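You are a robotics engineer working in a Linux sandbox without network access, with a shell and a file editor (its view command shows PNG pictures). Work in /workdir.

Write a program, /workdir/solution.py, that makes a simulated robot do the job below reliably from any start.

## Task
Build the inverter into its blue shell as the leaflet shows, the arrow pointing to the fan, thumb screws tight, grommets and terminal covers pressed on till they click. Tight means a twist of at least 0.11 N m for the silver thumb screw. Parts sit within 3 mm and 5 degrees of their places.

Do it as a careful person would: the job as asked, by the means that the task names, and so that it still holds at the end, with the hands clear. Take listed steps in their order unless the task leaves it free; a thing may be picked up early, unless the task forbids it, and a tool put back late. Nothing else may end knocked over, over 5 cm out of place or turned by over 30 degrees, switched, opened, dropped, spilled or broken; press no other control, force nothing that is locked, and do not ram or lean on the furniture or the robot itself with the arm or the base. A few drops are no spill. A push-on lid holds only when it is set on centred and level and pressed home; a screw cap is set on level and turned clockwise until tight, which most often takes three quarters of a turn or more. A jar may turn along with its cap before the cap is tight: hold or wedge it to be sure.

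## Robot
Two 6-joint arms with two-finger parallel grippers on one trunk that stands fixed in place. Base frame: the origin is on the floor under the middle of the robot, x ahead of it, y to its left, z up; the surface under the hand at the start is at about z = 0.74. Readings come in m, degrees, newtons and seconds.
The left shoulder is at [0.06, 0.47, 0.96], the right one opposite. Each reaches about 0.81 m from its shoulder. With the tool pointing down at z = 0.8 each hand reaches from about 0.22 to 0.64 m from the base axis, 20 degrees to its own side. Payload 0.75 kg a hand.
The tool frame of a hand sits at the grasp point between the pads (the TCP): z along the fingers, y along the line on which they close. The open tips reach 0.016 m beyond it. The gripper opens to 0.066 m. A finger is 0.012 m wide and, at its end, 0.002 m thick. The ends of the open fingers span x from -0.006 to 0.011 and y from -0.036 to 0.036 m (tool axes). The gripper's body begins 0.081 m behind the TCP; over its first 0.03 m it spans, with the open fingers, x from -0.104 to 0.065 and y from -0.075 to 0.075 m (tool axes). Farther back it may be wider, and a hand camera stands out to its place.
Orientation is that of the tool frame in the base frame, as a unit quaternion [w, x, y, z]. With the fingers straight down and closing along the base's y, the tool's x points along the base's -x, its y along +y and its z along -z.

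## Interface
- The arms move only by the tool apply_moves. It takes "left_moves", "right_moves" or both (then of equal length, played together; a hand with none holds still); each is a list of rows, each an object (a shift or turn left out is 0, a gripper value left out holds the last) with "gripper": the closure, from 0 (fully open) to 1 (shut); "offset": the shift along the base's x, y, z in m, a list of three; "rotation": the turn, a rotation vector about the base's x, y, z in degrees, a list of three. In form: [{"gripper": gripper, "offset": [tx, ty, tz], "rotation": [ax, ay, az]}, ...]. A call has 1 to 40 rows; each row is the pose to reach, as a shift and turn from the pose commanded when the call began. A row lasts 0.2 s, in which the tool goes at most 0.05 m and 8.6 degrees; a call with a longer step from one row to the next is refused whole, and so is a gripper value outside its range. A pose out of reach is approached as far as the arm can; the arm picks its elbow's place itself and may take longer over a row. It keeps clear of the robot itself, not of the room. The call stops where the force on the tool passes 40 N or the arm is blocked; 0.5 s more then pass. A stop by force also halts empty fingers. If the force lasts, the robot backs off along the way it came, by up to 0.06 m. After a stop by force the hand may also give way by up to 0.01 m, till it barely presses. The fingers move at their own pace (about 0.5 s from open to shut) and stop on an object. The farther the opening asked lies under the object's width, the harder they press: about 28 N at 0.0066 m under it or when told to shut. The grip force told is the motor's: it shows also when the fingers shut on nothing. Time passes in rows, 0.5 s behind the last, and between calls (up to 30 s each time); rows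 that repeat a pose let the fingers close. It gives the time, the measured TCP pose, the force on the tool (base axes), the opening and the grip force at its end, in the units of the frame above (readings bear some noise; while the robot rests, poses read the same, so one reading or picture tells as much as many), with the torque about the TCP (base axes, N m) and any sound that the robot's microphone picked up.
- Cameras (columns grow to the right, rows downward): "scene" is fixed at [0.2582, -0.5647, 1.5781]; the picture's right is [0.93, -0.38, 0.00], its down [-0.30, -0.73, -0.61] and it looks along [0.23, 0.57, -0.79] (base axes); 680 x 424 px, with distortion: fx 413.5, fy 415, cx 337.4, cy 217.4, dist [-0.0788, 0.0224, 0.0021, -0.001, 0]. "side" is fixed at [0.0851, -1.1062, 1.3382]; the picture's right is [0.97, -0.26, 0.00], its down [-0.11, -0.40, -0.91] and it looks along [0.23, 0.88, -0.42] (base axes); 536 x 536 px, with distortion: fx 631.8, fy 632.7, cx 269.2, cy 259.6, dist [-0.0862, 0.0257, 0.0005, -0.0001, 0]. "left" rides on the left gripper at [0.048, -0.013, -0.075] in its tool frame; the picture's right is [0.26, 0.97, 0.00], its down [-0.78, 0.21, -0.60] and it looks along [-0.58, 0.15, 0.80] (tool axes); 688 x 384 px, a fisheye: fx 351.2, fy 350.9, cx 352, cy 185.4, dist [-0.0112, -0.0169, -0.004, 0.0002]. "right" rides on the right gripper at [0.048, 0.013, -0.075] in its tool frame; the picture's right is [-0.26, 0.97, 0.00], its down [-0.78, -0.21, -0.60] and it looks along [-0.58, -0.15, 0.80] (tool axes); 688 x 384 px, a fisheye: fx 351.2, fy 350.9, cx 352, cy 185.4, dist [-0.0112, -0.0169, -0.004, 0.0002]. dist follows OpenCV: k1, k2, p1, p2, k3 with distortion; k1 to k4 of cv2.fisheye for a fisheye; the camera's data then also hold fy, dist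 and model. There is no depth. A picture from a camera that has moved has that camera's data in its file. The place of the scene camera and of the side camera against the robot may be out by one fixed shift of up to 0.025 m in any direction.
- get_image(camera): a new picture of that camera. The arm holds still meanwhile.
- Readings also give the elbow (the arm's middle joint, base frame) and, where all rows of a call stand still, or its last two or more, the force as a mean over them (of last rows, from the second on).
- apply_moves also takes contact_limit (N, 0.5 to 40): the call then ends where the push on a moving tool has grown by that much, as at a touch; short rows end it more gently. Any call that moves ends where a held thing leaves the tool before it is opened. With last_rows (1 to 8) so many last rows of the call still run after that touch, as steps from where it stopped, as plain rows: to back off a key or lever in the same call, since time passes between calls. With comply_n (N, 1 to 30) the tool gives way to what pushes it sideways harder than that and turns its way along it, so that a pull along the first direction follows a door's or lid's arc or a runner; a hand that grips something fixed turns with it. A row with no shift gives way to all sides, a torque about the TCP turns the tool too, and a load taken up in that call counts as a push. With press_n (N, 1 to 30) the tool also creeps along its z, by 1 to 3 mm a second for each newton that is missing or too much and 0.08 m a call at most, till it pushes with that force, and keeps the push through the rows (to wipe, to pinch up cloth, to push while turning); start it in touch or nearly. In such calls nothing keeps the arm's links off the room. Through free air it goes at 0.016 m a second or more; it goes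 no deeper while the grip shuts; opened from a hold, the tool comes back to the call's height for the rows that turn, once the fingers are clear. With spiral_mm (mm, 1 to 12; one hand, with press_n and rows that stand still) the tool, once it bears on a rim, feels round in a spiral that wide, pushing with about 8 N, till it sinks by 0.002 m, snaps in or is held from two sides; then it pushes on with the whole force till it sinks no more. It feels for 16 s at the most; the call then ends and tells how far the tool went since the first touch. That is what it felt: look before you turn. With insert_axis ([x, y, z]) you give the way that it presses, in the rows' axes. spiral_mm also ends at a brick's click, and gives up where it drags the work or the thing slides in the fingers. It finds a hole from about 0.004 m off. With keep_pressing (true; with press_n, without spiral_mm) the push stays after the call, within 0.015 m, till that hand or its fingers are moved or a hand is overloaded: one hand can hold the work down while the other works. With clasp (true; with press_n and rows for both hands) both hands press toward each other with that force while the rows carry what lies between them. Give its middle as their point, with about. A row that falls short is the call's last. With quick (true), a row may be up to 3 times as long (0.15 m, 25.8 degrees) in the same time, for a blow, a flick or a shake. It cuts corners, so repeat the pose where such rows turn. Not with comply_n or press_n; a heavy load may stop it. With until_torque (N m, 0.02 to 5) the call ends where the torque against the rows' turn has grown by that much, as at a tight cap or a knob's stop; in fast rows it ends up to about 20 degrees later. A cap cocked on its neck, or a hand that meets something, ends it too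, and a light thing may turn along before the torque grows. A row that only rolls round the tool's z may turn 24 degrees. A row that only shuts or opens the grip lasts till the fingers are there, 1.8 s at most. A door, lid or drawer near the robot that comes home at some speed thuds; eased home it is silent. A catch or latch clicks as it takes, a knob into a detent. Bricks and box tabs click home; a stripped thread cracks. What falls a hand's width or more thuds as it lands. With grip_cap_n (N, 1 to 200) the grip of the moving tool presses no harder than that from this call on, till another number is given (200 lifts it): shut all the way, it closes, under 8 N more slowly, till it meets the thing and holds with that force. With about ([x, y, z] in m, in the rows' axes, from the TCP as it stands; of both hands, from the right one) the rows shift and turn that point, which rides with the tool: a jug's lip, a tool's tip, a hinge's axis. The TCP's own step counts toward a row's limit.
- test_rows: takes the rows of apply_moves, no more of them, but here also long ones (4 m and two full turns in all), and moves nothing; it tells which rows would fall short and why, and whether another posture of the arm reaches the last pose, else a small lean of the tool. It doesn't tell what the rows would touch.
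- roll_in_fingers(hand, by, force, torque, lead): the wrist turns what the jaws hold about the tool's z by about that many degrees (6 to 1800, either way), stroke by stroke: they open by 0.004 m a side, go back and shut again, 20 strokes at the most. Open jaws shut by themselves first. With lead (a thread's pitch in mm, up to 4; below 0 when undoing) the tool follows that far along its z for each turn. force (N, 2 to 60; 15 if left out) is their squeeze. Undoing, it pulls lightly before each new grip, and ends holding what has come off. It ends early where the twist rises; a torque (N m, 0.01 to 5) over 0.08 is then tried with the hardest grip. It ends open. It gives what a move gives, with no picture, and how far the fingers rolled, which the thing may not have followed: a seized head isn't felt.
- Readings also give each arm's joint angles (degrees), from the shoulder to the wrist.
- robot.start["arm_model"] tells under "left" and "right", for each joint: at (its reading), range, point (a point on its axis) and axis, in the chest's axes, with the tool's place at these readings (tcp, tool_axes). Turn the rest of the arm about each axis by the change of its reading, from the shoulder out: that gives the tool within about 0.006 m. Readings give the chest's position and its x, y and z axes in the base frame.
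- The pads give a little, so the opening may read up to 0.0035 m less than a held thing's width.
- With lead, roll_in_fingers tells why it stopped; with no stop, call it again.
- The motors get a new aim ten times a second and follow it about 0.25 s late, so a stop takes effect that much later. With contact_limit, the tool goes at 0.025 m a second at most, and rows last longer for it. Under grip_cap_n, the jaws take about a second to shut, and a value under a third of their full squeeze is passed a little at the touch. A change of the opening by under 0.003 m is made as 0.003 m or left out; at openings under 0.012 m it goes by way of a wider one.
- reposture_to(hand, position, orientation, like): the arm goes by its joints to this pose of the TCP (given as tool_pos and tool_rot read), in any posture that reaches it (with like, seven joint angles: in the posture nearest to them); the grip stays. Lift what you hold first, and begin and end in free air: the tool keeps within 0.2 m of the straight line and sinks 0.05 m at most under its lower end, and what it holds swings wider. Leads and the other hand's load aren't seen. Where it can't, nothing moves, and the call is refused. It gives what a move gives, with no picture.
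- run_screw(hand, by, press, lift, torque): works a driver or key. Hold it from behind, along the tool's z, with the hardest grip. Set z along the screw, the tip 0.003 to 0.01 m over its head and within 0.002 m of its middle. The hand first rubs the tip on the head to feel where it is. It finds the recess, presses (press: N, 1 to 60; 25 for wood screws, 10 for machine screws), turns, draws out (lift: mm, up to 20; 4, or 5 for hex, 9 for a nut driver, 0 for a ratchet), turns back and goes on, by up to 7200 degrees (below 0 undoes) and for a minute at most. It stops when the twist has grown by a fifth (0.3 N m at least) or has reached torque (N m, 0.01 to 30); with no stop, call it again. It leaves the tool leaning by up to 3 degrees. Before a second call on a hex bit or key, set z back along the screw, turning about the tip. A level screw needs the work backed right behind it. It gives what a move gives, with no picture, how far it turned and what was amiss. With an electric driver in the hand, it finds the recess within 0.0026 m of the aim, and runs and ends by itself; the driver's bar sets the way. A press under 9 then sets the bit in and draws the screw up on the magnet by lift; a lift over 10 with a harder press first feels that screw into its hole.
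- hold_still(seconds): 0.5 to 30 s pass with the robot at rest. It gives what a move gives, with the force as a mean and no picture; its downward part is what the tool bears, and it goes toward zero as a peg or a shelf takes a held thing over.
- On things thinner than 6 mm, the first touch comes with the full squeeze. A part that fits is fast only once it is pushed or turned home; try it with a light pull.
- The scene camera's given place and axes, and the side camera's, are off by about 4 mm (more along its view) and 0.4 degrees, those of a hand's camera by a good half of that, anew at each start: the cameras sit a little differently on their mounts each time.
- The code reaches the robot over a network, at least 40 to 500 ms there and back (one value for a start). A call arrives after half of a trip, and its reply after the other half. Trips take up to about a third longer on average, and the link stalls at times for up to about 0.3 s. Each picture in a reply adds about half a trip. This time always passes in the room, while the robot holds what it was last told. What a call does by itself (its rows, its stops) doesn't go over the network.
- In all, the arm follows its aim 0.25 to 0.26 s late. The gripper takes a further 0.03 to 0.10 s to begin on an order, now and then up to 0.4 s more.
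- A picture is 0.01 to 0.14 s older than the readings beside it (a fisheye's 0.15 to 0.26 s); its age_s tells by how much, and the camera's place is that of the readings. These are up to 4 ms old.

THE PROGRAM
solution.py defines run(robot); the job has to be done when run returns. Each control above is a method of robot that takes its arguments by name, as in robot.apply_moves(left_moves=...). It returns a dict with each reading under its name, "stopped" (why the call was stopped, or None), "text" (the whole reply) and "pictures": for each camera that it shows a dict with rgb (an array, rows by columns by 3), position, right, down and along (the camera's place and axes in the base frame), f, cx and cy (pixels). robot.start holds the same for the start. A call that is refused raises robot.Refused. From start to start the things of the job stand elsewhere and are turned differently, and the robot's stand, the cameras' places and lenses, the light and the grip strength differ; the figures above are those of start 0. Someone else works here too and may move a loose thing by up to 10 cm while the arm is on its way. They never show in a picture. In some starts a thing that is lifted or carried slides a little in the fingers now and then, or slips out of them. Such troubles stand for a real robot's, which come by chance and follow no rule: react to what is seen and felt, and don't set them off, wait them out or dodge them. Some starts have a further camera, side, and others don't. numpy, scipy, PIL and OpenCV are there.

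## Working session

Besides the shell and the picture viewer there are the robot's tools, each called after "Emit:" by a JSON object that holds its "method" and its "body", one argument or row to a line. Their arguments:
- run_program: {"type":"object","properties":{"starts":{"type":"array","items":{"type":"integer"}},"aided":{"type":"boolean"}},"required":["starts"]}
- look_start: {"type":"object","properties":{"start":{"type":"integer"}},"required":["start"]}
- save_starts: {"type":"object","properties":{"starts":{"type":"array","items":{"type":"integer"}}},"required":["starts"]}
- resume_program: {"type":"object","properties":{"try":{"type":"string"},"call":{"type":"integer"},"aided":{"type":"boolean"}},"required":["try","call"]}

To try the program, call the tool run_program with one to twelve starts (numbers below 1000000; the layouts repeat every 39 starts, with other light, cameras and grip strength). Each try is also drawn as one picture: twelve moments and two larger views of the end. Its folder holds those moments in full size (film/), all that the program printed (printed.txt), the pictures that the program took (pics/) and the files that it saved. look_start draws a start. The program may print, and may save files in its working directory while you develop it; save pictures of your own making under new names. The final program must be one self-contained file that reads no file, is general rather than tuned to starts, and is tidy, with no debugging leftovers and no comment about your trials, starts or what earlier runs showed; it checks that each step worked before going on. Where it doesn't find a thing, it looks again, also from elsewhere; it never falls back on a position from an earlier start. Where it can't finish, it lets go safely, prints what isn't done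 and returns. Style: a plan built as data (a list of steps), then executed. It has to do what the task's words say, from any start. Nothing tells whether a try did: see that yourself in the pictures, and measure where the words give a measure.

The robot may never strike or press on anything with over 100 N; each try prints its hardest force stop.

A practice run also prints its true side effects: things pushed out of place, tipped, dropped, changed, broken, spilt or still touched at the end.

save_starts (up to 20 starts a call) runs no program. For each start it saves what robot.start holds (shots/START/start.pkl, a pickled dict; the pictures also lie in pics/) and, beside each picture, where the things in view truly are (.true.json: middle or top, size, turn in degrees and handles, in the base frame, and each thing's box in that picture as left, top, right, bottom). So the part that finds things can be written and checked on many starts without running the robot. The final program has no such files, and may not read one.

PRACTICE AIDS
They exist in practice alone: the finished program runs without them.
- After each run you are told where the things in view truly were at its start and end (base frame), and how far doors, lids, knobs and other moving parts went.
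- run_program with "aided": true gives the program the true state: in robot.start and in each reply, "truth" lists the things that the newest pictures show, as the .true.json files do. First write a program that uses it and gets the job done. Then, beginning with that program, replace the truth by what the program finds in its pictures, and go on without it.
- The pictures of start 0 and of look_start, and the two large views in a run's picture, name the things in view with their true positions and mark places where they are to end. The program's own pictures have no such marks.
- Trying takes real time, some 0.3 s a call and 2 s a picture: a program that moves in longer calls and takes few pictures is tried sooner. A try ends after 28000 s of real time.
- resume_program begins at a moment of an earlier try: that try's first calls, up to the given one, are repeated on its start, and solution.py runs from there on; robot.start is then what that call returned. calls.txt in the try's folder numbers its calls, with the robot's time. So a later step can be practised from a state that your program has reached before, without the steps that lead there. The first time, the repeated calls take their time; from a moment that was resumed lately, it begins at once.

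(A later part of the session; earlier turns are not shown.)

```bash
cd /workdir && cat src/e_parts.py; cat exp/hook.py; cat lg.sh
```

```text
# ---------------------------------------------------------------- the hand (tool frame, mm)

FINGER_TRAVEL = 66.0


def finger(side, gap, drawn=True):
    corners = [(9, 0, 16), (-0.9, 0, 16), (9, 1.8, 16), (-0.9, 1.8, 16),
               (20, 4.9, -40), (-19.7, 4.9, -40), (21.6, 21, -40), (-5, 21, -40)]
    return Solid([(x, side * (gap / 2 + y), z) for x, y, z in corners], "black", crease=179, drawn=drawn)


def knuckle(side, gap):
    y = side * (gap / 2 + np.array([6.0, 25.0]))
    root = [(x, side * (gap / 2 + b), z) for x, b, z in
            [(20, 4.9, -38), (-19.5, 4.7, -38), (21.6, 20.6, -38), (-5, 21, -38),
             (23, 6, -55), (-26, 6, -55), (23, 27, -55), (-8, 27, -55),
             (24, 7, -81), (-26, 8, -81), (24, 33, -81), (-8, 33, -81)]]
    return [Solid(root, "black", drawn=False),
            lathe((23, 0, -54), [(y[0], 8.5), (y[1], 9.8)], "black", axis=1, sides=12, drawn=False)]


@cache
def fingers(gap):
    """The two fingers at an opening in mm."""
    return Shape([finger(1, gap), finger(-1, gap)] + knuckle(1, gap) + knuckle(-1, gap), 1.0)


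HAND_BODY = Shape([box((-35, 35), (-80, 80), (-115, -76), "black"), box((25, 70), (-30, 30), (-105, -65), "black"),
                   box((-110, -30), (-30, 30), (-145, -88), "black"), box((-48, 48), (-45, 45), (-245, -115), "black")], 5.0)
DECK = Shape([box((-100, 189), (-700, 700), (768, 830), "black")], 10.0)


# ---------------------------------------------------------------- the parts (own frames, mm)

CORNERS = list(itertools.product((1, -1), repeat=2))


def lower_shell():
    """Origin under the middle; the arrow lies on the flange at -y and points to -x."""
    solids = [box((-118, 118), (-46, 46), (0, 2), "blue"), box((-48.1, 8.3), (-68.1, -51.8), (8.5, 8.6), "yellow")]
    for a in (1, -1):
        solids += [box((-118, 118), (a * 43, a * 46), (0, 29.6), "blue"), box((-95, 95), (a * 46, a * 72), (0, 8.5), "blue"),
                   box((-85, 85), (a * 36.2, a * 43), (0, 4.9), "blue"), box((a * 85, a * 87.7), (-43, 43), (0, 10.1), "blue")]
    for a, b in CORNERS:
        solids += [lathe((a * 101, b * 37.5, 0), [(2, 4.27), (58.8, 4.27)], "any", sides=12),
                   lathe((a * 101, b * 37.5, 0), [(58.8, 4.27), (59, 4.27)], "brass", sides=12),
                   lathe((a * 101, b * 37.5, 0), [(59, 2.0), (59.1, 2.0)], "any", sides=12),
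                   lathe((a * 70, b * 61, 0), [(8.5, 4.0), (8.6, 4.0)], "any", sides=12),
                   box((a * 115.5, a * 118), (b * 39.9, b * 43), (0, 29.6), "blue"),
                   box((a * 107.7, a * 110.3), (b * 39.9, b * 43), (0, 29.6), "blue")]
    return Shape(solids, 2.0)


def upper_shell():
    solids = [box((-118, 118), (-46, 46), (28.9, 30.9), "blue")]
    solids += [box((-118, 118), (a * 43, a * 46), (0, 28.9), "blue") for a in (1, -1)]
    solids += [box((-73, 73), (y - 0.8, y + 0.8), (30.9, 42), "blue") for y in (-20, -12, -4, 4, 12, 20)]
    solids += [lathe((a * 101, b * 37.5, 0), [(30.9, 2.6), (31, 2.6)], "any", sides=12) for a, b in CORNERS]
    return Shape(solids, 2.0)


def fan_end():
    """Origin in the middle of the plate's lower edge; +y is inward, the red terminal at +x."""
    solids = [box((-42.5, 42.5), (-1, 1), (0, 55), "black"), box((-19.4, 19.4), (1, 14.4), (5, 42.3), "black"),
              lathe((0, 0, 22), [(-2.2, 18), (-1, 18)], "any", axis=1, sides=12, drawn=False)]
    for x, paint in ((27.1, "red"), (-27.1, "black")):
        solids += [lathe((x, 0, 42), [(-1, 7.1), (-22.5, 6.8), (-24, 5.3)], paint, axis=1, sides=16, crease=60),
                   lathe((x, 0, 42), [(1, 4.3), (8.8, 4.3)], "brass", axis=1, sides=8, crease=60)]
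    return Shape(solids, 1.5)


def outlet_end():
    """Origin in the middle of the plate's lower edge; +y is inward."""
    return Shape([box((-42.5, 42.5), (-1, 1), (0, 55), "black"), box((-33.1, 20.1), (-5.5, -1), (2.7, 49.1), "black"),
                  box((-30.8, -9.4), (1, 18.6), (5.3, 45.9), "black"), box((-3.7, 17.6), (1, 18.6), (5.3, 45.9), "black"),
                  box((22.6, 30), (-4.4, -1), (28.5, 45.4), "red"), box((22.1, 30.5), (1, 5.9), (28.5, 45.4), "black")], 1.5)


def circuit_board():
    """Origin on the bench under the middle; the heat sink is at -x, +y."""
    solids = [box((-84, 84), (-41.1, 41.1), (1.5, 3.1), "green"), box((-54.9, 10.9), (18.85, 40.8), (27.3, 47.5), "white"),
              box((-54.9, 10.9), (18.85, 22), (3.1, 27.3), "white", drawn=False),
              box((-44.4, -0.7), (-10.3, 4), (47.1, 47.4), "yellow"), box((-44.1, -1), (-10.3, 4), (3.1, 47.1), "black", drawn=False),
              box((-44.4, -44.1), (-10.3, 4), (7, 47.4), "yellow"), box((-1, -0.7), (-10.3, 4), (7, 47.4), "yellow"),
              box((-35.4, -9.7), (-17.3, 12), (10, 39.4), "any", drawn=False), box((16, 74), (-41, -36), (3.1, 22), "any", drawn=False),
              lathe((74.5, -15.7, 21.9), [(-7.4, 14.2), (-3.4, 18.2), (3.4, 18.2), (7.4, 14.2)], "copper", axis=0, sides=14, crease=90),
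              box((55.7, 78.9), (5, 13.8), (3.1, 23.4), "red")]
    for x, y, radius, top in ((4, -31.1, 7, 38.3), (-66.3, -17.5, 5.7, 29.5), (-66.3, -0.2, 5.7, 29.5)):
        solids += [lathe((x, y, 0), [(3.1, radius + 0.6), (top - 0.1, radius + 0.6)], "black", sides=12, drawn=False),
                   lathe((x, y, 0), [(top - 0.1, radius), (top, radius)], "white", sides=12)]
    return Shape(solids, 2.0)


def liner():
    return Shape([box((-83.5, 83.5), (-34, 34), (0, 1), "pale")]
                 + [box((-83.5, 83.5), (a * 33.2, a * 34), (1, 4), "pale") for a in (1, -1)], 2.0)


def pad():
    return Shape([box((-30, 30), (-10, 10), (-1.5, 1.5), "pink")], 1.5)


def grommet():
    """Origin in the middle of the head, the peg along -z. So it is with the screw and the covers."""
    return Shape([lathe((0, 0, 0), [(-4.3, 7.5), (4.3, 7.5)], "black"), lathe((0, 0, 0), [(-12.7, 3.6), (-4.3, 3.6)], "black", sides=12),
                  lathe((0, 0, 0), [(4.3, 3.05), (4.5, 3.05)], "brass", sides=16)], 1.0)


def screw():
    return Shape([lathe((0, 0, 0), [(-4.5, 7.4), (4.5, 7.4)], "silver"), lathe((0, 0, 0), [(-7.5, 3.5), (-4.5, 3.5)], "silver", sides=12),
                  lathe((0, 0, 0), [(-17.5, 1.5), (-7.5, 1.5)], "silver", sides=12)], 0.7)


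def cover(paint):
    return Shape([lathe((0, 0, 0), [(-9.5, 9.4), (9.5, 9.4)], paint)], 1.0)


# ---------------------------------------------------------------- what else is on the bench

def strip():
    """The wooden strip along x, with four small holes and four large ones."""
    return Shape([box((-136, 136), (-13, 13), (0, 14), "wood")]
                 + [lathe((x, 0, 0), [(14, r), (14.1, r)], "any", sides=12) for x, r in STRIP_HOLES], 3.0)


STRIP_HOLES = [(x, 4.5 if x > 0 else 2.5) for x in range(-119, 120, 34)]


def rack():
    """The rack in which the two ends stand, along x, at y = 37.5 and -37.5."""
    return Shape([box((-48, 48), (-67, 67), (0, 3), "wood")]
                 + [box((a * 40.5, a * 46), (b * 32.5, b * 42.5), (3, 16), "wood") for a, b in CORNERS], 3.0)


def stand():
    """The stand of the liner (at y = -35) and the pad (at y = 50)."""
    return Shape([box((-50, 50), (-70, 70), (0, 3), "wood"), box((-44, 44), (-55, -15), (3, 15), "wood", drawn=False)]
                 + [box((a * 12, a * 20), (44, 56), (3, 16), "wood") for a in (1, -1)], 3.0)


def leaflet():
    """The room that the leaflet takes up. Origin in the middle of its foot; it leans back towards +x."""
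    return Shape([Solid([(x, y, z) for x, z in ((-10, 0), (140, 270), (200, 0)) for y in (-232, 232)], "any")], 8.0)


# ---------------------------------------------------------------- how things may rest and be held

Rest = namedtuple("Rest", "T lying turns rise lean")  # turns: yaws worth trying; rise, lean: doubt in mm, degrees
Grasp = namedtuple("Grasp", "T width opening cost")  # T: the tool's pose on the part; width (0: unknown), opening in mm
PINCH = np.array([4, 0, 16]) * MM  # the middle of the fingertips' ends, in the tool frame
TILTS = (0, 15, -15, 30, -30)


@dataclass(eq=False)
class Kind:
    """A sort of thing. It is put down in its first rest; a match counts from the score `sure`, a fit from the cover `least`.

    It looks the same from `sides` sides about its z, and with `faces` = 2 also upside down.
    `marks` (some places, their half width, their paint) tell one end from the other where the outline does not.
    """
    name: str
    shape: Shape
    rests: list
    sure: float
    grasps: list = ()
    count: int = 1
    sides: int = 1
    faces: int = 1
    marks: tuple = None
    pokes: list = ()
    least: float = 0.4

    @property
    def small(self):
        return self.shape.radius < 0.02

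    @property
    def rise(self):
        """How far it is lifted straight up before it may go another way."""
        return 0.014 if self.small else 0.028

    @cached_property
    def rough_grasps(self):
        """Grasps across a round thing that lies on its side, in any direction. They are only good for putting it elsewhere."""
        grasps = []
        for angle in range(0, 360, 15):
            closing = turn(Z, angle)[:3, 0]
            centre = 0 if abs(closing[1]) < 0.75 else -self.shape.middle[2] / MM
            grasps += pinches((0, centre, 0), (closing,), 0, 5, (0, 25, -25, 42, -42, 55, -55), self.shape.radius * 1.7 / MM + abs(centre) + 2, 0, True)
        return [g._replace(T=turn(X, -90) @ g.T) for g in grasps]

    def alike(self, T, lying=False):
        """The poses in which it looks as it does in T. A round thing that lies is held by its level diameter only."""
        return np.vstack([spins(T @ turn(X, 180 * k), 2 if lying and self.small else self.sides) for k in range(self.faces)])


def resting(tip, height, turns, rise=0.3, lean=0.15):
    return Rest(shift(z=height * MM) @ turn(X, tip), tip > 30, turns, rise, lean)


def pinches(point, closings, width, depth, tilts=TILTS, spare=12, cost=0.0, shallow=False):
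    """Grasps of a spot `width` mm across, at tilts about the closing line, the fingertips `depth` mm past the spot.

    With `shallow`, no corner of a tilted fingertip goes deeper than that.
    """
    grasps = []
    for y, tilt in itertools.product(closings, tilts):
        past = (depth - 5 * abs(np.sin(np.radians(tilt)))) / np.cos(np.radians(tilt)) if shallow else depth
        T = pose(np.array(point) * MM, np.c_[np.cross(y, -Z), y, -Z]) @ turn(Y, tilt) @ pose(past * MM * Z - PINCH)
        grasps.append(Grasp(T, width, min(width + spare, FINGER_TRAVEL), cost))
    return grasps


def pokes(top, tilts):
    """Poses in which the shut fingertips bear on the middle of a round part's end, `top` mm up its z."""
    ways = [turn(X, 180) @ turn(axis, tilt) for tilt in tilts for axis in (X, Y) if (axis is Y or 0 < tilt <= 60)]
    return [Grasp(shift(z=top * MM) @ R @ pose(np.sign(R[2, :3].round(3)) * (5, 1.8, 0) * MM - PINCH), 0, 0, 0) for R in ways]


def plate_pinches(y, width, height):
    return pinches((0, y, height), (Y, -Y), width, 0, (0, 10, -10, 20, -20, 30, -30, 40, -40), 14)


def wall_pinches(x, y, cost):
    return pinches((x, y, 29.6), (Y, -Y), 3, 17, cost=cost)


TWIRL = Grasp(turn(X, 180) @ shift(z=-0.0135), 14.8, 28, 0)  # a thumb screw from above, on the axis of the wrist
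LOWER = Kind("lower shell", lower_shell(), [resting(0, 0, 44)], 0.35,
             wall_pinches(0, 44.5, 0) + wall_pinches(0, -44.5, 0) + wall_pinches(-27, -44.5, 0.3) + wall_pinches(36, 44.5, 0.5),
             marks=([(-20, -60, 8.6)], 14, "yellow"))
UPPER = Kind("upper shell", upper_shell(), [resting(0, 0, 44)], 0.35, pinches((0, 0, 42), (Y,), 41.6, 8, spare=14), sides=2)
BOARD = Kind("circuit board", circuit_board(), [resting(0, 0, 36)], 0.1, pinches((-22.5, -3.2, 47.4), (X, -X), 43.7, 17), least=0.25)
LINER = Kind("liner", liner(), [resting(0, 0, 36), resting(0, 16, 36, 1, 0.5)], 0.4,
             [g for x in (0, -30, 30) for g in pinches((x, 33.6, 4), (Y, -Y), 0.8, 2.3, (0, 15, -15), 11, abs(x) / 60, True)], sides=2)
PAD = Kind("thermal pad", pad(),
           [resting(0, 1.5, 24, 3, 6), resting(0, 17.5, 24, 2, 3), resting(45, 11, 24, 3, 12), resting(80, 13, 24, 3, 12)], 0.25,
           pinches((0, 0, 1.5), (Y,), 20, 2.6, shallow=True)
           + pinches((0, 0, 0), (X,), 60, 1.2, TILTS + (45, -45), cost=1.0, shallow=True), sides=2, faces=2)
FAN = Kind("fan end", fan_end(), [resting(0, 3, 24, 1, 2)], 0.35, plate_pinches(6.1, 16.6, 30))
OUTLET = Kind("outlet end", outlet_end(), [resting(0, 3, 24, 1, 2)], 0.3, plate_pinches(6.55, 24.1, 32))
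GROMMET = Kind("grommet", grommet(), [resting(0, 12.7, 1, 2.5, 1), resting(80, 7.5, 16, 1.5, 15)], 0.3,
               pinches((0, 0, 0), (X,), 15, 3, TILTS + (45, -45, 60, -60, 80, -80, 110, -110), 10), count=4, sides=24,
               pokes=pokes(4.3, (0, 20, -20, 35, -35)))
SCREW = Kind("thumb screw", screw(), [resting(90, 7.4, 24, 0.3, 1), resting(0, 21, 1, 0.7, 4)], 0.42,
             pinches((0, 0, 0), (X,), 14.8, 3, (35, -35, 45, -45, 55, -55, 70, -70, 90, -90, 110, -110, 125, -125, 140, -140), 10) + [TWIRL],
             count=4, sides=24, least=0.3)
RED_COVER, BLACK_COVER = (Kind(paint + " cover", cover(paint), [resting(0, 9.5, 1), resting(90, 9.4, 12)], 0.4,
                               pinches((0, 0, 1), (X,), 18.8, 3, (0, 20, -20, 35, -35, 45, -45, 55, -55, 80, -80)), sides=24,
                               pokes=pokes(9.5, (20, -20, 40, -40, 60, -60, -75)))
                          for paint in ("red", "black"))
STRIP = Kind("strip", strip(), [resting(0, 0, 72)], 0.3, marks=([(x, 0, 14) for x, _ in STRIP_HOLES[:4]], 5, "wood"))
RACK = Kind("rack", rack(), [resting(0, 0, 36)], 0.1)
STAND = Kind("stand", stand(), [resting(0, 0, 36)], 0.1)
import pickle,time as _time,traceback,glob,sys
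np.set_printoptions(linewidth=200,precision=1,suppress=True)
SIX=np.array([1e3,1e3,1e3,57.3,57.3,57.3])
NOTE=['']; COUNT=[0]; LOG=open('log.txt','w'); CALLS={'n':0,'t':0,'truth':[]}; KEEP=True; CELL=[None]
def say(*a): print(*a,file=LOG); LOG.flush()
def note(*a): NOTE[0]=' '.join(str(x) for x in a); say(f'== t={CALLS["t"]:.0f} c={CALLS["n"]} cpu={_time.process_time():.0f}',NOTE[0])
def short(t): return {'lower shell':'low','upper shell':'up','circuit board':'board','thermal pad':'pad','fan end':'fan','outlet end':'out','grommet':'gro','thumb screw':'scr','red cover':'red','black cover':'blk'}.get(t.name,t.name)+(str(CELL[0].all(t.kind).index(t)) if t.kind.count>1 else '')
def true_near(t):
    key=t.name.split()[-1] if t.kind in(BOARD,PAD,SCREW,RED_COVER,BLACK_COVER) else t.name.split()[0]
    c=[x for x in CALLS['truth'] if key in x['name']]
    if not c: return ''
    x=min(c,key=lambda x:norm(np.array(x['centre'])-t.middle)); return f"true{(np.array(x['centre'])*1e3).round()} y{x['yaw']} t{x['tilt']}"
def where(t): return f'{short(t)}{(t.middle*1e3).round()} y{heading(t.pose[:3,0]):.0f} t{angle_between(t.pose[:3,2],Z):.0f}' if not t.lost else short(t)+' lost'
class Spy:
    def __init__(s,robot): s.r=robot; s.start=robot.start; s.Refused=robot.Refused
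    def __getattr__(s,name):
        def call(**k):
            try: r=getattr(s.r,name)(**k)
            except s.Refused as e: say('   !! REFUSED',name,e); CALLS['n']+=1; raise
            CALLS['n']+=1; CALLS['t']=r.get('time',CALLS['t'])
            if name=='get_image': CALLS['truth']=r.get('truth',[])
            extra=[l for l in r['text'].split('\n') if l and not l.startswith(('time','left','right','chest','stops so far','truth'))]
            if extra and name!='get_image': say('   !!',r.get('time'),' | '.join(extra)[:300])
            return r
        return call
def _overlay(view,items,scale=1.5):
    im=cv2.resize((255*(view.rgb[:,:,::-1]/255.)**.75).astype(np.uint8),None,fx=scale,fy=scale,interpolation=cv2.INTER_CUBIC)
    for shape,T,col in items:
        Tc=inv(view.T)@T; P=apply(Tc,shape.samples[shape.outline(inv(Tc)[:3,3]),:3]); uv=((view.pixels(P[P[:,2]>.01])+.5)*scale).astype(int)
        uv=uv[(uv>=0).all(1)&(uv<im.shape[1::-1]).all(1)]; im[uv[:,1],uv[:,0]]=col
    return im
def around(owner,name):
    def deco(f):
        old=getattr(owner,name) if owner else globals()[name]
        new=lambda *a,**k: f(old,*a,**k)
        setattr(owner,name,new) if owner else globals().__setitem__(name,new)
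    return deco
@around(Cell,'observe')
def _(old,self,arm,*a):
    before={t:t.pose for t in self.things}; tool=arm.tool.pose
    v=old(self,arm,*a); COUNT[0]+=1; v.n=COUNT[0]
    def mv(t): return norm((apply(inv(arm.tool.pose)@t.pose,t.shape.middle)-apply(inv(tool)@before[t],t.shape.middle)))*1e3
    say(f' o{COUNT[0]} {arm.side[0]} '+' '.join(f'{short(t)}:{f.cover:.2f}/{mv(t):.1f}' for t,f in v.fits.items())+' | '+' '.join(f'{short(t)}:{f.cover:.2f}({f.seen})' for t,f in v.missed.items() if f.seen>12))
    pickle.dump(dict(T=v.T,M=arm.camera.T,gap=arm.gap,side=arm.side,things=[(t.name,t.pose) for t in self.things],fits=[self.things.index(t) for t in v.fits],missed=[self.things.index(t) for t in v.missed],note=NOTE[0],time=CALLS['t'],tool=arm.tool.pose,load=arm.load and self.things.index(arm.load),pic=CALLS['pic'],greys=arm.greys,truth=CALLS['truth'],bounds=[([o.corners*1e3 for o in sh.solids],T) for sh,T in self.bounds]),open(f'o{COUNT[0]:03d}.pkl','wb'))
    return v
@around(Arm,'take')
def _(old,self,picture): CALLS['pic']=dict(picture,rgb=cv2.imencode('.png',picture['rgb'],[16,1])[1]); return old(self,picture)
N=[0]; NUD=open('nudges.txt','w'); STE=open('steers.txt','w')
@around(Arm,'settle')
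def _(old,self,goal,spot,*a,**k):
    N[0]=0; r=old(self,goal,spot,*a,**k); say(f' s n={N[0]} left={r:.2f}',-twist(inv(self.tool.pose@spot)@goal)*SIX); return r
@around(Arm,'nudge')
def _(old,self,step):
    q=self.q; old(self,step); N[0]+=1; NUD.write(' '.join(f'{x:.3f}' for x in np.r_[N[0],step,self.q-q,self.bias,self.drag])+'\n'); NUD.flush()
@around(Arm,'steer')
def _(old,self,path,gap=None,free=True):
    q=self.q; b=self.bias.copy(); d=self.drag.copy(); old(self,path,gap,free); late=path[-1]-([q]+list(path))[len(path)//2]
    if free: STE.write(self.side+' '+(short(self.load) if self.load else '-')+' '+' '.join(f'{x:.3f}' for x in np.r_[path[-1],late,self.q-path[-1],b,d])+'\n'); STE.flush()
def _trouble(self,*a):
    Exception.__init__(self,*a); say('   TROUBLE',a,'@',' < '.join(f.name for f in traceback.extract_stack()[-2:-14:-1] if f.name not in('_','<lambda>')))
Trouble.__init__=_trouble
@around(None,'search')
def _(old,views,kind,*a):
    r=old(views,kind,*a); say('  search',kind.name,' '.join(f'{m.score:.2f}/{m.gain*1e6:.0f}@{m.T[0,3]:.3f},{m.T[1,3]:.3f}' for m in r)); return r
@around(None,'inspect')
def _(old,cell,thing,kind,spot):
    note('inspect',thing.name,spot*1e3); old(cell,thing,kind,spot); say('  ->',where(thing),true_near(thing))
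@around(None,'oriented')
def _(old,views,kind,T):
    say('  match',kind.name,round(sys._getframe(2).f_locals['found'].score,2)); return old(views,kind,T)
@around(Cell,'measure_in')
def _(old,self,view,things,*a):
    old(self,view,things,*a)
    if sys._getframe(2).f_code.co_name=='inspect': say('  fit',[round(f.cover,2) for f in view.fits.values()],[round(f.cover,2) for f in view.missed.values()])
@around(None,'close_in')
def _(old,cell,leg):
    a=leg.arm; note('take',where(leg.thing),a.side,'tilt',steepness(leg.grasp),'w',leg.grasp.width,'q',a.joints_for(leg.pick@leg.grasp.T)); old(cell,leg)
    say('  shut',f'{a.gap:.1f}',twist(inv(leg.thing.pose@leg.grasp.T@TIPS)@a.tool.pose@TIPS)*SIX,where(leg.thing),true_near(leg.thing))
@around(None,'pick')
def _(old,cell,leg):
    old(cell,leg); say('  inhand',f'{leg.arm.gap:.1f}',twist(leg.grasp.T@leg.thing.T)*SIX)
@around(Berth,'approach')
def _(old,self):
    note('bring',short(self.thing),'to','seat' if self.site.seat is not None else 'bench' if self.host is self.cell.bench else 'strip',(self.host.pose@self.place)[:3,3]*1e3,'q',self.arm.joints_for(self.goal(0))); old(self)
def _state(b,tag): say(f'  {tag}',b.off*SIX,'F',b.arm.force,f'gap {b.arm.gap:.1f}')
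@around(Berth,'enter')
def _(old,self,h): old(self,h); _state(self,f'entered {h}')
@around(Berth,'sink')
def _(old,self,h): r=old(self,h); _state(self,f'sunk {r}'); return r
@around(None,'press')
def _(old,b,home,point,most,*a):
    arm=b.arm; play=arm.play; row=[]
    def spy(*a,**k):
        try: play(*a,**k)
        finally: row.append(f'{arm.force@b.axis:.0f}/{norm(arm.force):.0f}:{1e3*b.axis@(apply(arm.tool.pose,point)-apply(home,point)):.1f}')
    arm.play=spy
    try: return old(b,home,point,most,*a)
    finally: del arm.play; say('  press',most,' '.join(row),b.clicked)
@around(None,'poke')
def _(old,b): note('poke',short(b.thing)); old(b)
@around(Berth,'seen')
def _(old,self):
    r=old(self); say('  result',short(self.thing),r,self.off*SIX,true_near(self.thing),'case',true_near(self.cell.one(LOWER))); return r
@around(None,'wind')
def _(old,arm,angle,*a):
    play=arm.play; row=[]
    def spy(*a,**k):
        try: play(*a,**k)
        finally: row.append(f'{arm.moment[2]:.2f}')
    arm.play=spy
    try: return old(arm,angle,*a)
    finally: del arm.play; say('  wind',angle,' '.join(row),f'gap {arm.gap:.1f} F',arm.force)
@around(None,'take_head')
def _(old,b,angle): old(b,angle); say('  head',b.off[:3]*1e3,true_near(b.thing))
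@around(None,'slide')
def _(old,cell,move):
    note('slide to',move.leg.place[:2,3],round(heading(move.leg.place[:3,0])),len(move.sweep)); old(cell,move); say('  slid',where(move.leg.thing),true_near(move.leg.thing))
@around(None,'seek')
def _(old,cell,thing): note('seek',short(thing)); old(cell,thing)
# ---- checkpoints
def _names():
    K=[k for k in globals().values() if isinstance(k,Kind)]; return {k.name:k for k in K},[s for st in PLAN for s in st.seats]
def checkpoint(cell):
    K,seats=_names(); F=cell.belief.frames
    if any(a.load for a in cell.arms): return
    d=dict(P=cell.belief.P,bounds=[([o.corners*1e3 for o in sh.solids],T,sh.spacing*1e3) for sh,T in cell.bounds],count=COUNT[0],skip=MINE,n=CALLS['n'],time=CALLS['t'],
      frames=[(f.T,F.index(f.parent) if f.parent else None) for f in F],
      things=[(t.name,next((i for i,r in enumerate(t.kind.rests) if r is t.rest),None),next((i for i,s in enumerate(seats) if s is t.seat),None),t.watched,t.last_seen) for t in cell.things],
      arms=[(a.joints.offset,a.q,a.aim,a.aim_known,a.bias,a.drag,a.greys) for a in cell.arms])
    pickle.dump(d,open(f'ck{CALLS["n"]:04d}.pkl','wb')); say('CHECKPOINT',CALLS['n'],CALLS['t'])
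def restore(cell,d):
    K,seats=_names()
    for name,r,s,w,ls in d['things']:
        t=cell.add(K[name]); t.rest=None if r is None else t.kind.rests[r]; t.seat=None if s is None else seats[s]; t.watched=w; t.last_seen=ls
    F=cell.belief.frames
    for f,(T,p) in zip(F,d['frames']): f.T=T; f.parent=None if p is None else F[p]
    for a,x in zip(cell.arms,d['arms']): a.joints.offset,a.joints.q,a.aim,a.aim_known,a.bias,a.drag,a.greys=x
    cell.belief.P=d['P']; cell.bounds=[(Shape([Solid(o,'any') for o in sh],sp),T) for sh,T,sp in d['bounds']]; COUNT[0]=d['count']; CALLS['n']=d['n']
@around(None,'stand_case')
def _(old,cell,*a): checkpoint(cell); note('plan'); old(cell,*a)
@around(None,'fetch')
def _(old,cell,step): checkpoint(cell); return old(cell,step)
RESUME=[None]
@around(None,'calibrate')
def _(old,cell):
    CELL[0]=cell
    if not RESUME[0]: old(cell)
@around(None,'survey')
def _(old,cell):
    if RESUME[0]: return restore(cell,RESUME[0])
    old(cell); note('surveyed',' '.join(where(t) for t in cell.things))
SKIP=eval(open('/workdir/exp/skip.txt').read())
@around(None,'carry_out')
def _(old,cell,stances,steps):
    if steps[0].kind.name in MINE: return
    old(cell,stances,steps)
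MINE=[]
@around(None,'run')
def _(old,robot):
    if robot.start['time']>0:
        for f in sorted(glob.glob('/workdir/runs/*/ck*.pkl'))[::-1]:
            d=pickle.load(open(f,'rb'))
            if all(np.abs(np.delete(robot.start[s+'_joint angles'],2)-x[1]).max()<.6 for s,x in zip(('left','right'),d['arms'])) and abs(d['time']-robot.start['time'])<3: RESUME[0]=d; say('resumed',f); break
        else: print('no checkpoint',robot.start['time']); return
        robot.start['pictures']=pickle.load(open('/workdir/shots/0/start.pkl','rb'))['pictures']
    else:
        for s,names in SKIP.items():
            if norm(np.subtract(pickle.load(open(f'/workdir/shots/{s}/start.pkl','rb'))['left_tool_pos'],robot.start['left_tool_pos']))<1e-3: MINE.extend(names)
    if RESUME[0]: MINE.extend(RESUME[0].get('skip',[]))
    try: old(Spy(robot))
    except Exception: say(traceback.format_exc()); print(traceback.format_exc()[-700:])
    note('end')
#!/bin/bash
# lg.sh RUN [from-pattern] [n]: compact log
grep -v "^ o\|^ s \|CHECKP\|plan$\|  match\|  fit\|  search\|inspect" runs/$1*/log.txt | awk -v p="${2:-surveyed}" '$0~p{f=1} f' | sed -E 's/ +/ /g; s/\[ /[/g; s/\. / /g; s/\.\]/]/g; s/ cpu=[0-9]+//; s/ q \[.*//; s/ < (carry_out|run|<module>).*//; s/: the force on the tool.*one//; s/\.0 t/ t/g' | cut -c1-${W:-200} | head -${3:-200}
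```

```bash
cd /workdir && cat src/g_world.py src/i_cell.py
```

```text
# ---------------------------------------------------------------- what is known of where things are

class Belief:
    """The joint covariance of the errors of all frames (an extended Kalman filter)."""

    def __init__(self):
        self.frames, self.P = [], np.zeros((0, 0))

    def learn(self, slope, before, change, after):
        """Take in that a twist with this slope and the covariance `before` was found to be `change`, within `after`."""
        gain = self.P @ slope.T @ np.linalg.inv(before)
        self.P = self.P - gain @ (before - after) @ gain.T
        self.P = (self.P + self.P.T) / 2
        for frame, step in zip(self.frames, (gain @ change).reshape(-1, 6)):
            frame.correct(step)


class Frame:
    """An uncertain pose `T` in a parent frame, or in the base frame. Its error is a twist in its own axes."""

    def __init__(self, belief, parent, T, spread):
        self.belief, self.parent, self.T = belief, parent, T
        self.slot = slice(len(belief.P), len(belief.P) + 6)
        belief.frames.append(self)
        belief.P = block_diag(belief.P, spread)

    @property
    def pose(self):
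        return self.parent.pose @ self.T if self.parent else self.T

    def slope(self, against=None):
        """How the errors of all frames show in this one's pose, or in its pose against another frame."""
        H = adjoint(inv(self.T)) @ self.parent.slope() if self.parent else np.zeros((6, len(self.belief.P)))
        H[:, self.slot] += np.eye(6)
        return H - adjoint(inv(self.pose) @ against.pose) @ against.slope() if against else H

    def spread(self, against=None):
        H = self.slope(against)
        return H @ self.belief.P @ H.T

    def correct(self, step):
        self.T = self.T @ untwist(step)

    def loosen(self, spread, kept=1.0):
        """Let the frame have moved by `spread`, keeping only a share of its earlier error."""
        P = self.belief.P
        P[self.slot] *= kept
        P[:, self.slot] *= kept
        P[self.slot, self.slot] += spread

    def put(self, parent, T, spread):
        self.parent, self.T = parent, T
        self.loosen(spread, 0.0)

    def attach(self, parent):
        """From now on ride with another frame."""
        A = np.eye(len(self.belief.P))
        A[self.slot] = self.slope(parent)
        self.belief.P = A @ self.belief.P @ A.T
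        self.T = inv(parent.pose) @ self.pose if parent else self.pose
        self.parent = parent


class Joints(Frame):
    """The tool's pose by the joints' readings `q`, each of which is off by an unknown `offset`."""

    def __init__(self, belief, chain, q):
        super().__init__(belief, None, None, np.diag(np.array([1.0, 0.5, 0.7, 2.5, 1.2, 2.5]) ** 2))
        self.chain, self.q, self.offset = chain, q, np.zeros(6)

    @property
    def pose(self):
        return self.chain.forward(self.q + self.offset)

    def slope(self, against=None):
        H = np.zeros((6, len(self.belief.P)))
        H[:, self.slot] = adjoint(pose(R=self.pose[:3, :3].T)) @ self.chain.jacobian(self.q + self.offset)
        return H

    def correct(self, step):
        self.offset = self.offset + step


class Thing(Frame):
    """`rest` tells how a thing lies while it is loose, `seat` where in the case it has been built in."""

    def __init__(self, belief, kind):
        super().__init__(belief, None, shift(z=-1), doubt(0, 0))
        self.kind, self.shape, self.name = kind, kind.shape, kind.name
        self.rest = self.seat = self.last_seen = None
        self.watched = True

    @property
    def lost(self):
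        return self.rest is None and self.parent is None

    @property
    def middle(self):
        return apply(self.pose, self.shape.middle)

    def leeway(self, mm, degrees):
        """A covariance in the thing's own axes from spreads along and about the base's axes."""
        spread = carried(pose(R=self.pose[:3, :3].T), doubt(mm, degrees))
        if self.kind.small:
            spread[5], spread[:, 5] = 0, 0
        return spread

    def play(self):
        """How far a touch may have shifted the thing."""
        if self.parent:
            return self.leeway(1.5, 2)
        return self.leeway([6, 6, 0], [0, 0, 10 if self.kind.small else 3])

    def lie(self, T, rest, mm, degrees):
        """Take the thing to rest about here, give or take a shift on the bench and a turn about the vertical."""
        self.parent, self.T, self.rest = None, T, rest
        self.loosen(self.leeway([mm, mm, rest.rise], [rest.lean, rest.lean, degrees]), 0.0)

    def lose(self):
        self.last_seen, self.rest, self.seat = self.middle, None, None
        self.put(None, shift(z=-1), doubt(0, 0))

    def respin(self, S):
        """Turn the thing's frame by a turn under which it looks the same."""
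        P, A = self.belief.P, adjoint(inv(S))
        P[self.slot] = A @ P[self.slot]
        P[:, self.slot] = P[:, self.slot] @ A.T
        self.T = self.T @ S


def measure(view, frame, shape, hidden_by=(), least=0.4, floor=doubt(0.15, 0.12), jolt=None):
    """Fit a shape where its frame is believed to be, and learn from the fit if that is a good one.

    `jolt` is a covariance by which the frame may have moved unnoticed. Returns the fit, and whether it was believed.
    """
    view.T = view.frame.pose
    guess, slope = frame.pose, frame.slope(view.frame)
    spread = slope @ frame.belief.P @ slope.T + floor
    points = shape.corners[::max(1, len(shape.corners) // 24)]

    def fit_within(spread):
        sway = np.sqrt([np.trace(carried(shift(*-p), spread)[:3, :3]) for p in points])
        pixels = np.median(sway * view.f[0] / np.linalg.norm(apply(guess, points) - view.T[:3, 3], axis=1))
        return fit_shape(view, shape, guess, spread, [r for r in (40, 28, 20, 14, 10) if r < 2.5 * pixels] + [6, 4, 2, 2], hidden_by)

    def surprise(fit):
        change = twist(inv(guess) @ fit.T)
        return change @ np.linalg.solve(spread, change)

    fit = fit_within(spread)
    if jolt is not None and (fit.cover < 0.85 or surprise(fit) > 14):
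        other = fit_within(spread + jolt)
        if other.cover > max(least, fit.cover + (-0.03 if surprise(fit) > 14 else 0.08)) and other.seen > 0.7 * fit.seen:
            frame.loosen(jolt)
            fit, spread = other, spread + jolt
    believed = fit.cover >= least and fit.seen >= 12 and surprise(fit) < 30
    if believed:
        frame.belief.learn(slope, spread, twist(inv(guess) @ fit.T), fit.spread)
        view.T = view.frame.pose
    return fit, believed


# ---------------------------------------------------------------- the robot at its bench

EASY = np.array([30, 10, 80, 0, 80, 0])
PARKED = np.array([8, -14, 121, 0, 73, 0])
SLIP = carried(pose(PINCH), doubt([2.5, 0.3, 2.5], [1, 8, 1]))  # how a held part may slide, in the tool frame
GAZES = np.array([turn(Z, b) @ turn(Y, 180 - s) @ turn(Z, r) for s in (8, 20, 32, 44) for b in range(0, 360, 20) for r in range(0, 360, 20)])


def hand(gap):
    return [(fingers(round(gap)), np.eye(4)), (HAND_BODY, np.eye(4))]


def room(pieces, T, scenery, far=0.01):
    """How far the pieces (shapes and their poses in a frame at T) keep from the scenery, up to `far`."""
    for (shape, own), (other, there) in itertools.product(pieces, scenery):
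        if far > -0.01:
            far = min(far, separation(shape, T @ own, other, there, max(far, 0.0)))
    return far


def headroom(pieces, T):
    """How far the pieces keep above the bench."""
    return min(apply(T @ own, shape.corners)[:, 2].min() for shape, own in pieces) - TABLE


def effort(arm, T):
    """How much harder than at ease it is for an arm to work at each of many tool poses; infinite where it cannot."""
    _, _, elbow, twisted, pitch, roll = np.moveaxis(arm.joints_for_all(T), -1, 0)
    over = np.maximum(0, [(48 - elbow) / 20, (elbow - 145) / 15, (35 - pitch) / 18, (pitch - 105) / 12,
                          (abs(twisted) - 45) / 45, (abs(roll) - 130) / 25])
    motor = T[..., :3, :] @ (-0.11, 0, -0.116, 1)
    on_deck = (motor[..., 0] < 0.22) & (motor[..., 2] < 0.885)
    return np.where((elbow > 22) & (T[..., 2, 2] < -0.35) & ~on_deck, (over ** 2).sum(axis=0), np.inf)


def spaced(arm, stops):
    """Joints in steps of one row along straight runs between the stops, easing off at both ends."""
    stops = np.array(stops)
    fine = np.vstack([np.linspace(a, b, 8, endpoint=False) for a, b in zip(stops, stops[1:])] + [stops[-1]])
    poses = [arm.chain.forward(q) for q in fine]
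    rows = np.cumsum([0] + [max(np.divide(gap_between(a, b), (0.035, 7.0))) + 1e-6 for a, b in zip(poses, poses[1:])])
    marks = np.linspace(0, rows[-1], int(rows[-1]) + 2)[1:]
    marks = np.r_[marks[0] / 3, marks[:-1], marks[-1] - marks[0] * np.array([0.45, 0.15, 0])]
    return list(np.array([np.interp(marks, rows, column) for column in fine.T]).T)


class Cell:
    """The arms, the things, and the ways of the hands between them."""

    def __init__(self, robot):
        self.robot, self.belief, self.things = robot, Belief(), []
        self.bench = Frame(self.belief, None, np.eye(4), doubt(0, 0))
        self.arms = [Arm(robot, side, self.belief) for side in ("left", "right")]
        self.arms[0].partner, self.arms[1].partner = self.arms[::-1]
        self.bounds = []

    def add(self, kind):
        self.things.append(Thing(self.belief, kind))
        return self.things[-1]

    def all(self, kind):
        return [t for t in self.things if t.kind is kind]

    def one(self, kind):
        return self.all(kind)[0]

    def riders(self, thing):
        """A thing and all that is built into it."""
        return [thing] + [r for t in self.things if t.parent is thing for r in self.riders(t)]

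    def scenery(self, without=()):
        """The shapes and poses of all that a hand may run into."""
        return [(t.shape, t.pose) for t in self.things if t not in without and t.pose[2, 3] > 0] + self.bounds[1:] + [(DECK, np.eye(4))]

    # ---- looking

    def observe(self, arm, *doubted):
        """Take a picture and measure the things near the hand in it. The load and the `doubted` may have shifted."""
        view = arm.take(arm.picture())
        self.measure_in(view, self.things, doubted)
        return view

    def measure_in(self, view, things, doubted=()):
        eye, load = view.frame.pose[:3, 3], view.arm.load
        view.fits, view.missed = {}, {}
        for thing in sorted(things, key=lambda t: (t is not load, t not in doubted, -t.shape.radius)):
            ray, size = thing.middle - eye, thing.shape.radius
            if thing.watched and norm(ray) < 0.3 + size and angle_between(ray, view.T[:3, 2]) < 60 + np.degrees(size / norm(ray)):
                jolt = carried(inv(thing.T), SLIP) if thing is load else thing.play() if thing in doubted or thing.kind is LOWER else None
                least = thing.kind.least + (0.15 if jolt is None and thing.kind.small else 0)
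                fit, believed = measure(view, thing, thing.shape, self.screening(thing, eye), least, jolt=jolt)
                (view.fits if believed else view.missed)[thing] = fit

    def screening(self, thing, eye):
        """The things that may stand between the eye and this one."""
        ray, screens = thing.middle - eye, []
        for other in self.things:
            to = other.middle - eye
            aside = norm(to - ray * np.clip(to @ ray / (ray @ ray), 0, 1))
            if other is not thing and other.watched and aside < other.shape.radius + thing.shape.radius:
                screens.append((other.shape, other.pose))
        return screens

    def look_at(self, target, distance, *doubted, unlike=None, arms=None):
        """Observe a point from the easiest free place; with `unlike`, from another side than in that picture."""
        options = []
        for arm in arms or self.arms:
            eyes = pose(target) @ GAZES @ shift(z=-distance)
            T = eyes @ turn(X, -10) @ inv(arm.camera.T)
            q = arm.joints_for_all(T)
            cost = effort(arm, T) + (np.arccos(-GAZES[:, 2, 2]) / 0.44) ** 2 + (((q - arm.q) / (200, 200, 200, 90, 200, 200)) ** 2).sum(axis=1)
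            cost += arm.busy * 1e3 + (self.bounds == []) * 1e3 * np.maximum(0, T[:, 0, 3] - 0.57)
            if unlike is not None:
                cost += 4 * np.maximum(0, 1 - np.linalg.norm(eyes[:, :3, 3] - unlike.T[:3, 3], axis=1) / (0.7 * distance))
            options += [(cost[k], arm, T[k]) for k in np.argsort(cost)[:150] if cost[k] < 100]
        for _, arm, T in sorted(options, key=lambda option: option[0]):
            if headroom(hand(FINGER_TRAVEL), T) > 0.035 and room(hand(FINGER_TRAVEL), T, self.scenery(), 0.02) > 0.015:
                self.travel(arm, T, None if arm.load else FINGER_TRAVEL)
                return self.observe(arm, *doubted)
        raise Blind("there is no place to look from")

    # ---- moving

    def route(self, arm, goal, gap):
        """Joints by which the hand and its load get to a goal through free air."""
        other = arm.partner
        scenery = self.scenery(self.riders(arm.load) if arm.load else ()) + [(shape, other.tool.pose) for shape, _ in hand(other.gap)]
        pieces = hand(max(gap, arm.gap)) + ([(arm.load.shape, arm.load.T)] if arm.load else [])

        def room_at(q):
            T = arm.pose_at(q)
            return room(pieces, T, scenery, min(0.02, headroom(pieces, T)))

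        def raised(q, height):
            T = arm.pose_at(q)
            inward = unit((arm.chain.shoulder - T[:3, 3]) * (1, 1, 0))
            tries = (arm.joints_for(pose(height * (Z + k * inward)) @ T) for k in (0, 0.4, 0.8, -0.6))
            return next((r for r in tries if r is not None and room_at(r) > min(0.012, room_at(q))), q)

        start, best = arm.q, (-1.0, None)
        ends = room_at(start), room_at(goal)
        tops = [arm.pose_at(q)[2, 3] for q in (start, goal)]
        for level, via in [(z, []) for z in (0, 0.83, 0.86, 0.89, 0.93, 0.98)] + [(z, [EASY]) for z in (0.9, 1.0)]:
            stops = [raised(q, level - z) if level > z + 0.01 else q for q, z in zip((start, goal), tops)]
            between = [np.r_[(start + goal)[0] / 2, q[1:3] - 15, q[3:5], (start + goal)[5] / 2] for q in via]
            path = spaced(arm, [start, stops[0]] + between + [stops[1], goal])
            worst = 1.0
            for k, q in enumerate(path[:-1]):
                need = min(0.015, ends[0] + 0.002 * k, ends[1] + 0.002 * (len(path) - 2 - k)) - MM
                worst = min(worst, room_at(q) - need)
                if worst < best[0]:
                    break
            if worst >= 0:
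                return path
            best = max(best, (worst, path), key=lambda pair: pair[0])
        if best[0] < -0.008:
            raise Trouble("the %s hand has no free way" % arm.side)
        return best[1]

    def travel(self, arm, T, gap=None):
        """Take a hand to a pose, round all that is known to be in the way."""
        goal = arm.reach(T)
        if not arm.partner.busy:
            self.park(arm.partner)
        self.go(arm, goal, gap)

    def go(self, arm, goal, gap=None):
        if not arm.aim_known:
            arm.swing_to(arm.q)
        arm.steer(self.route(arm, goal, gap or arm.gap), gap)

    def park(self, arm):
        if np.abs(arm.q - PARKED)[:5].max() > 5:
            self.go(arm, np.r_[PARKED[:5], arm.q[5] / 2])
```

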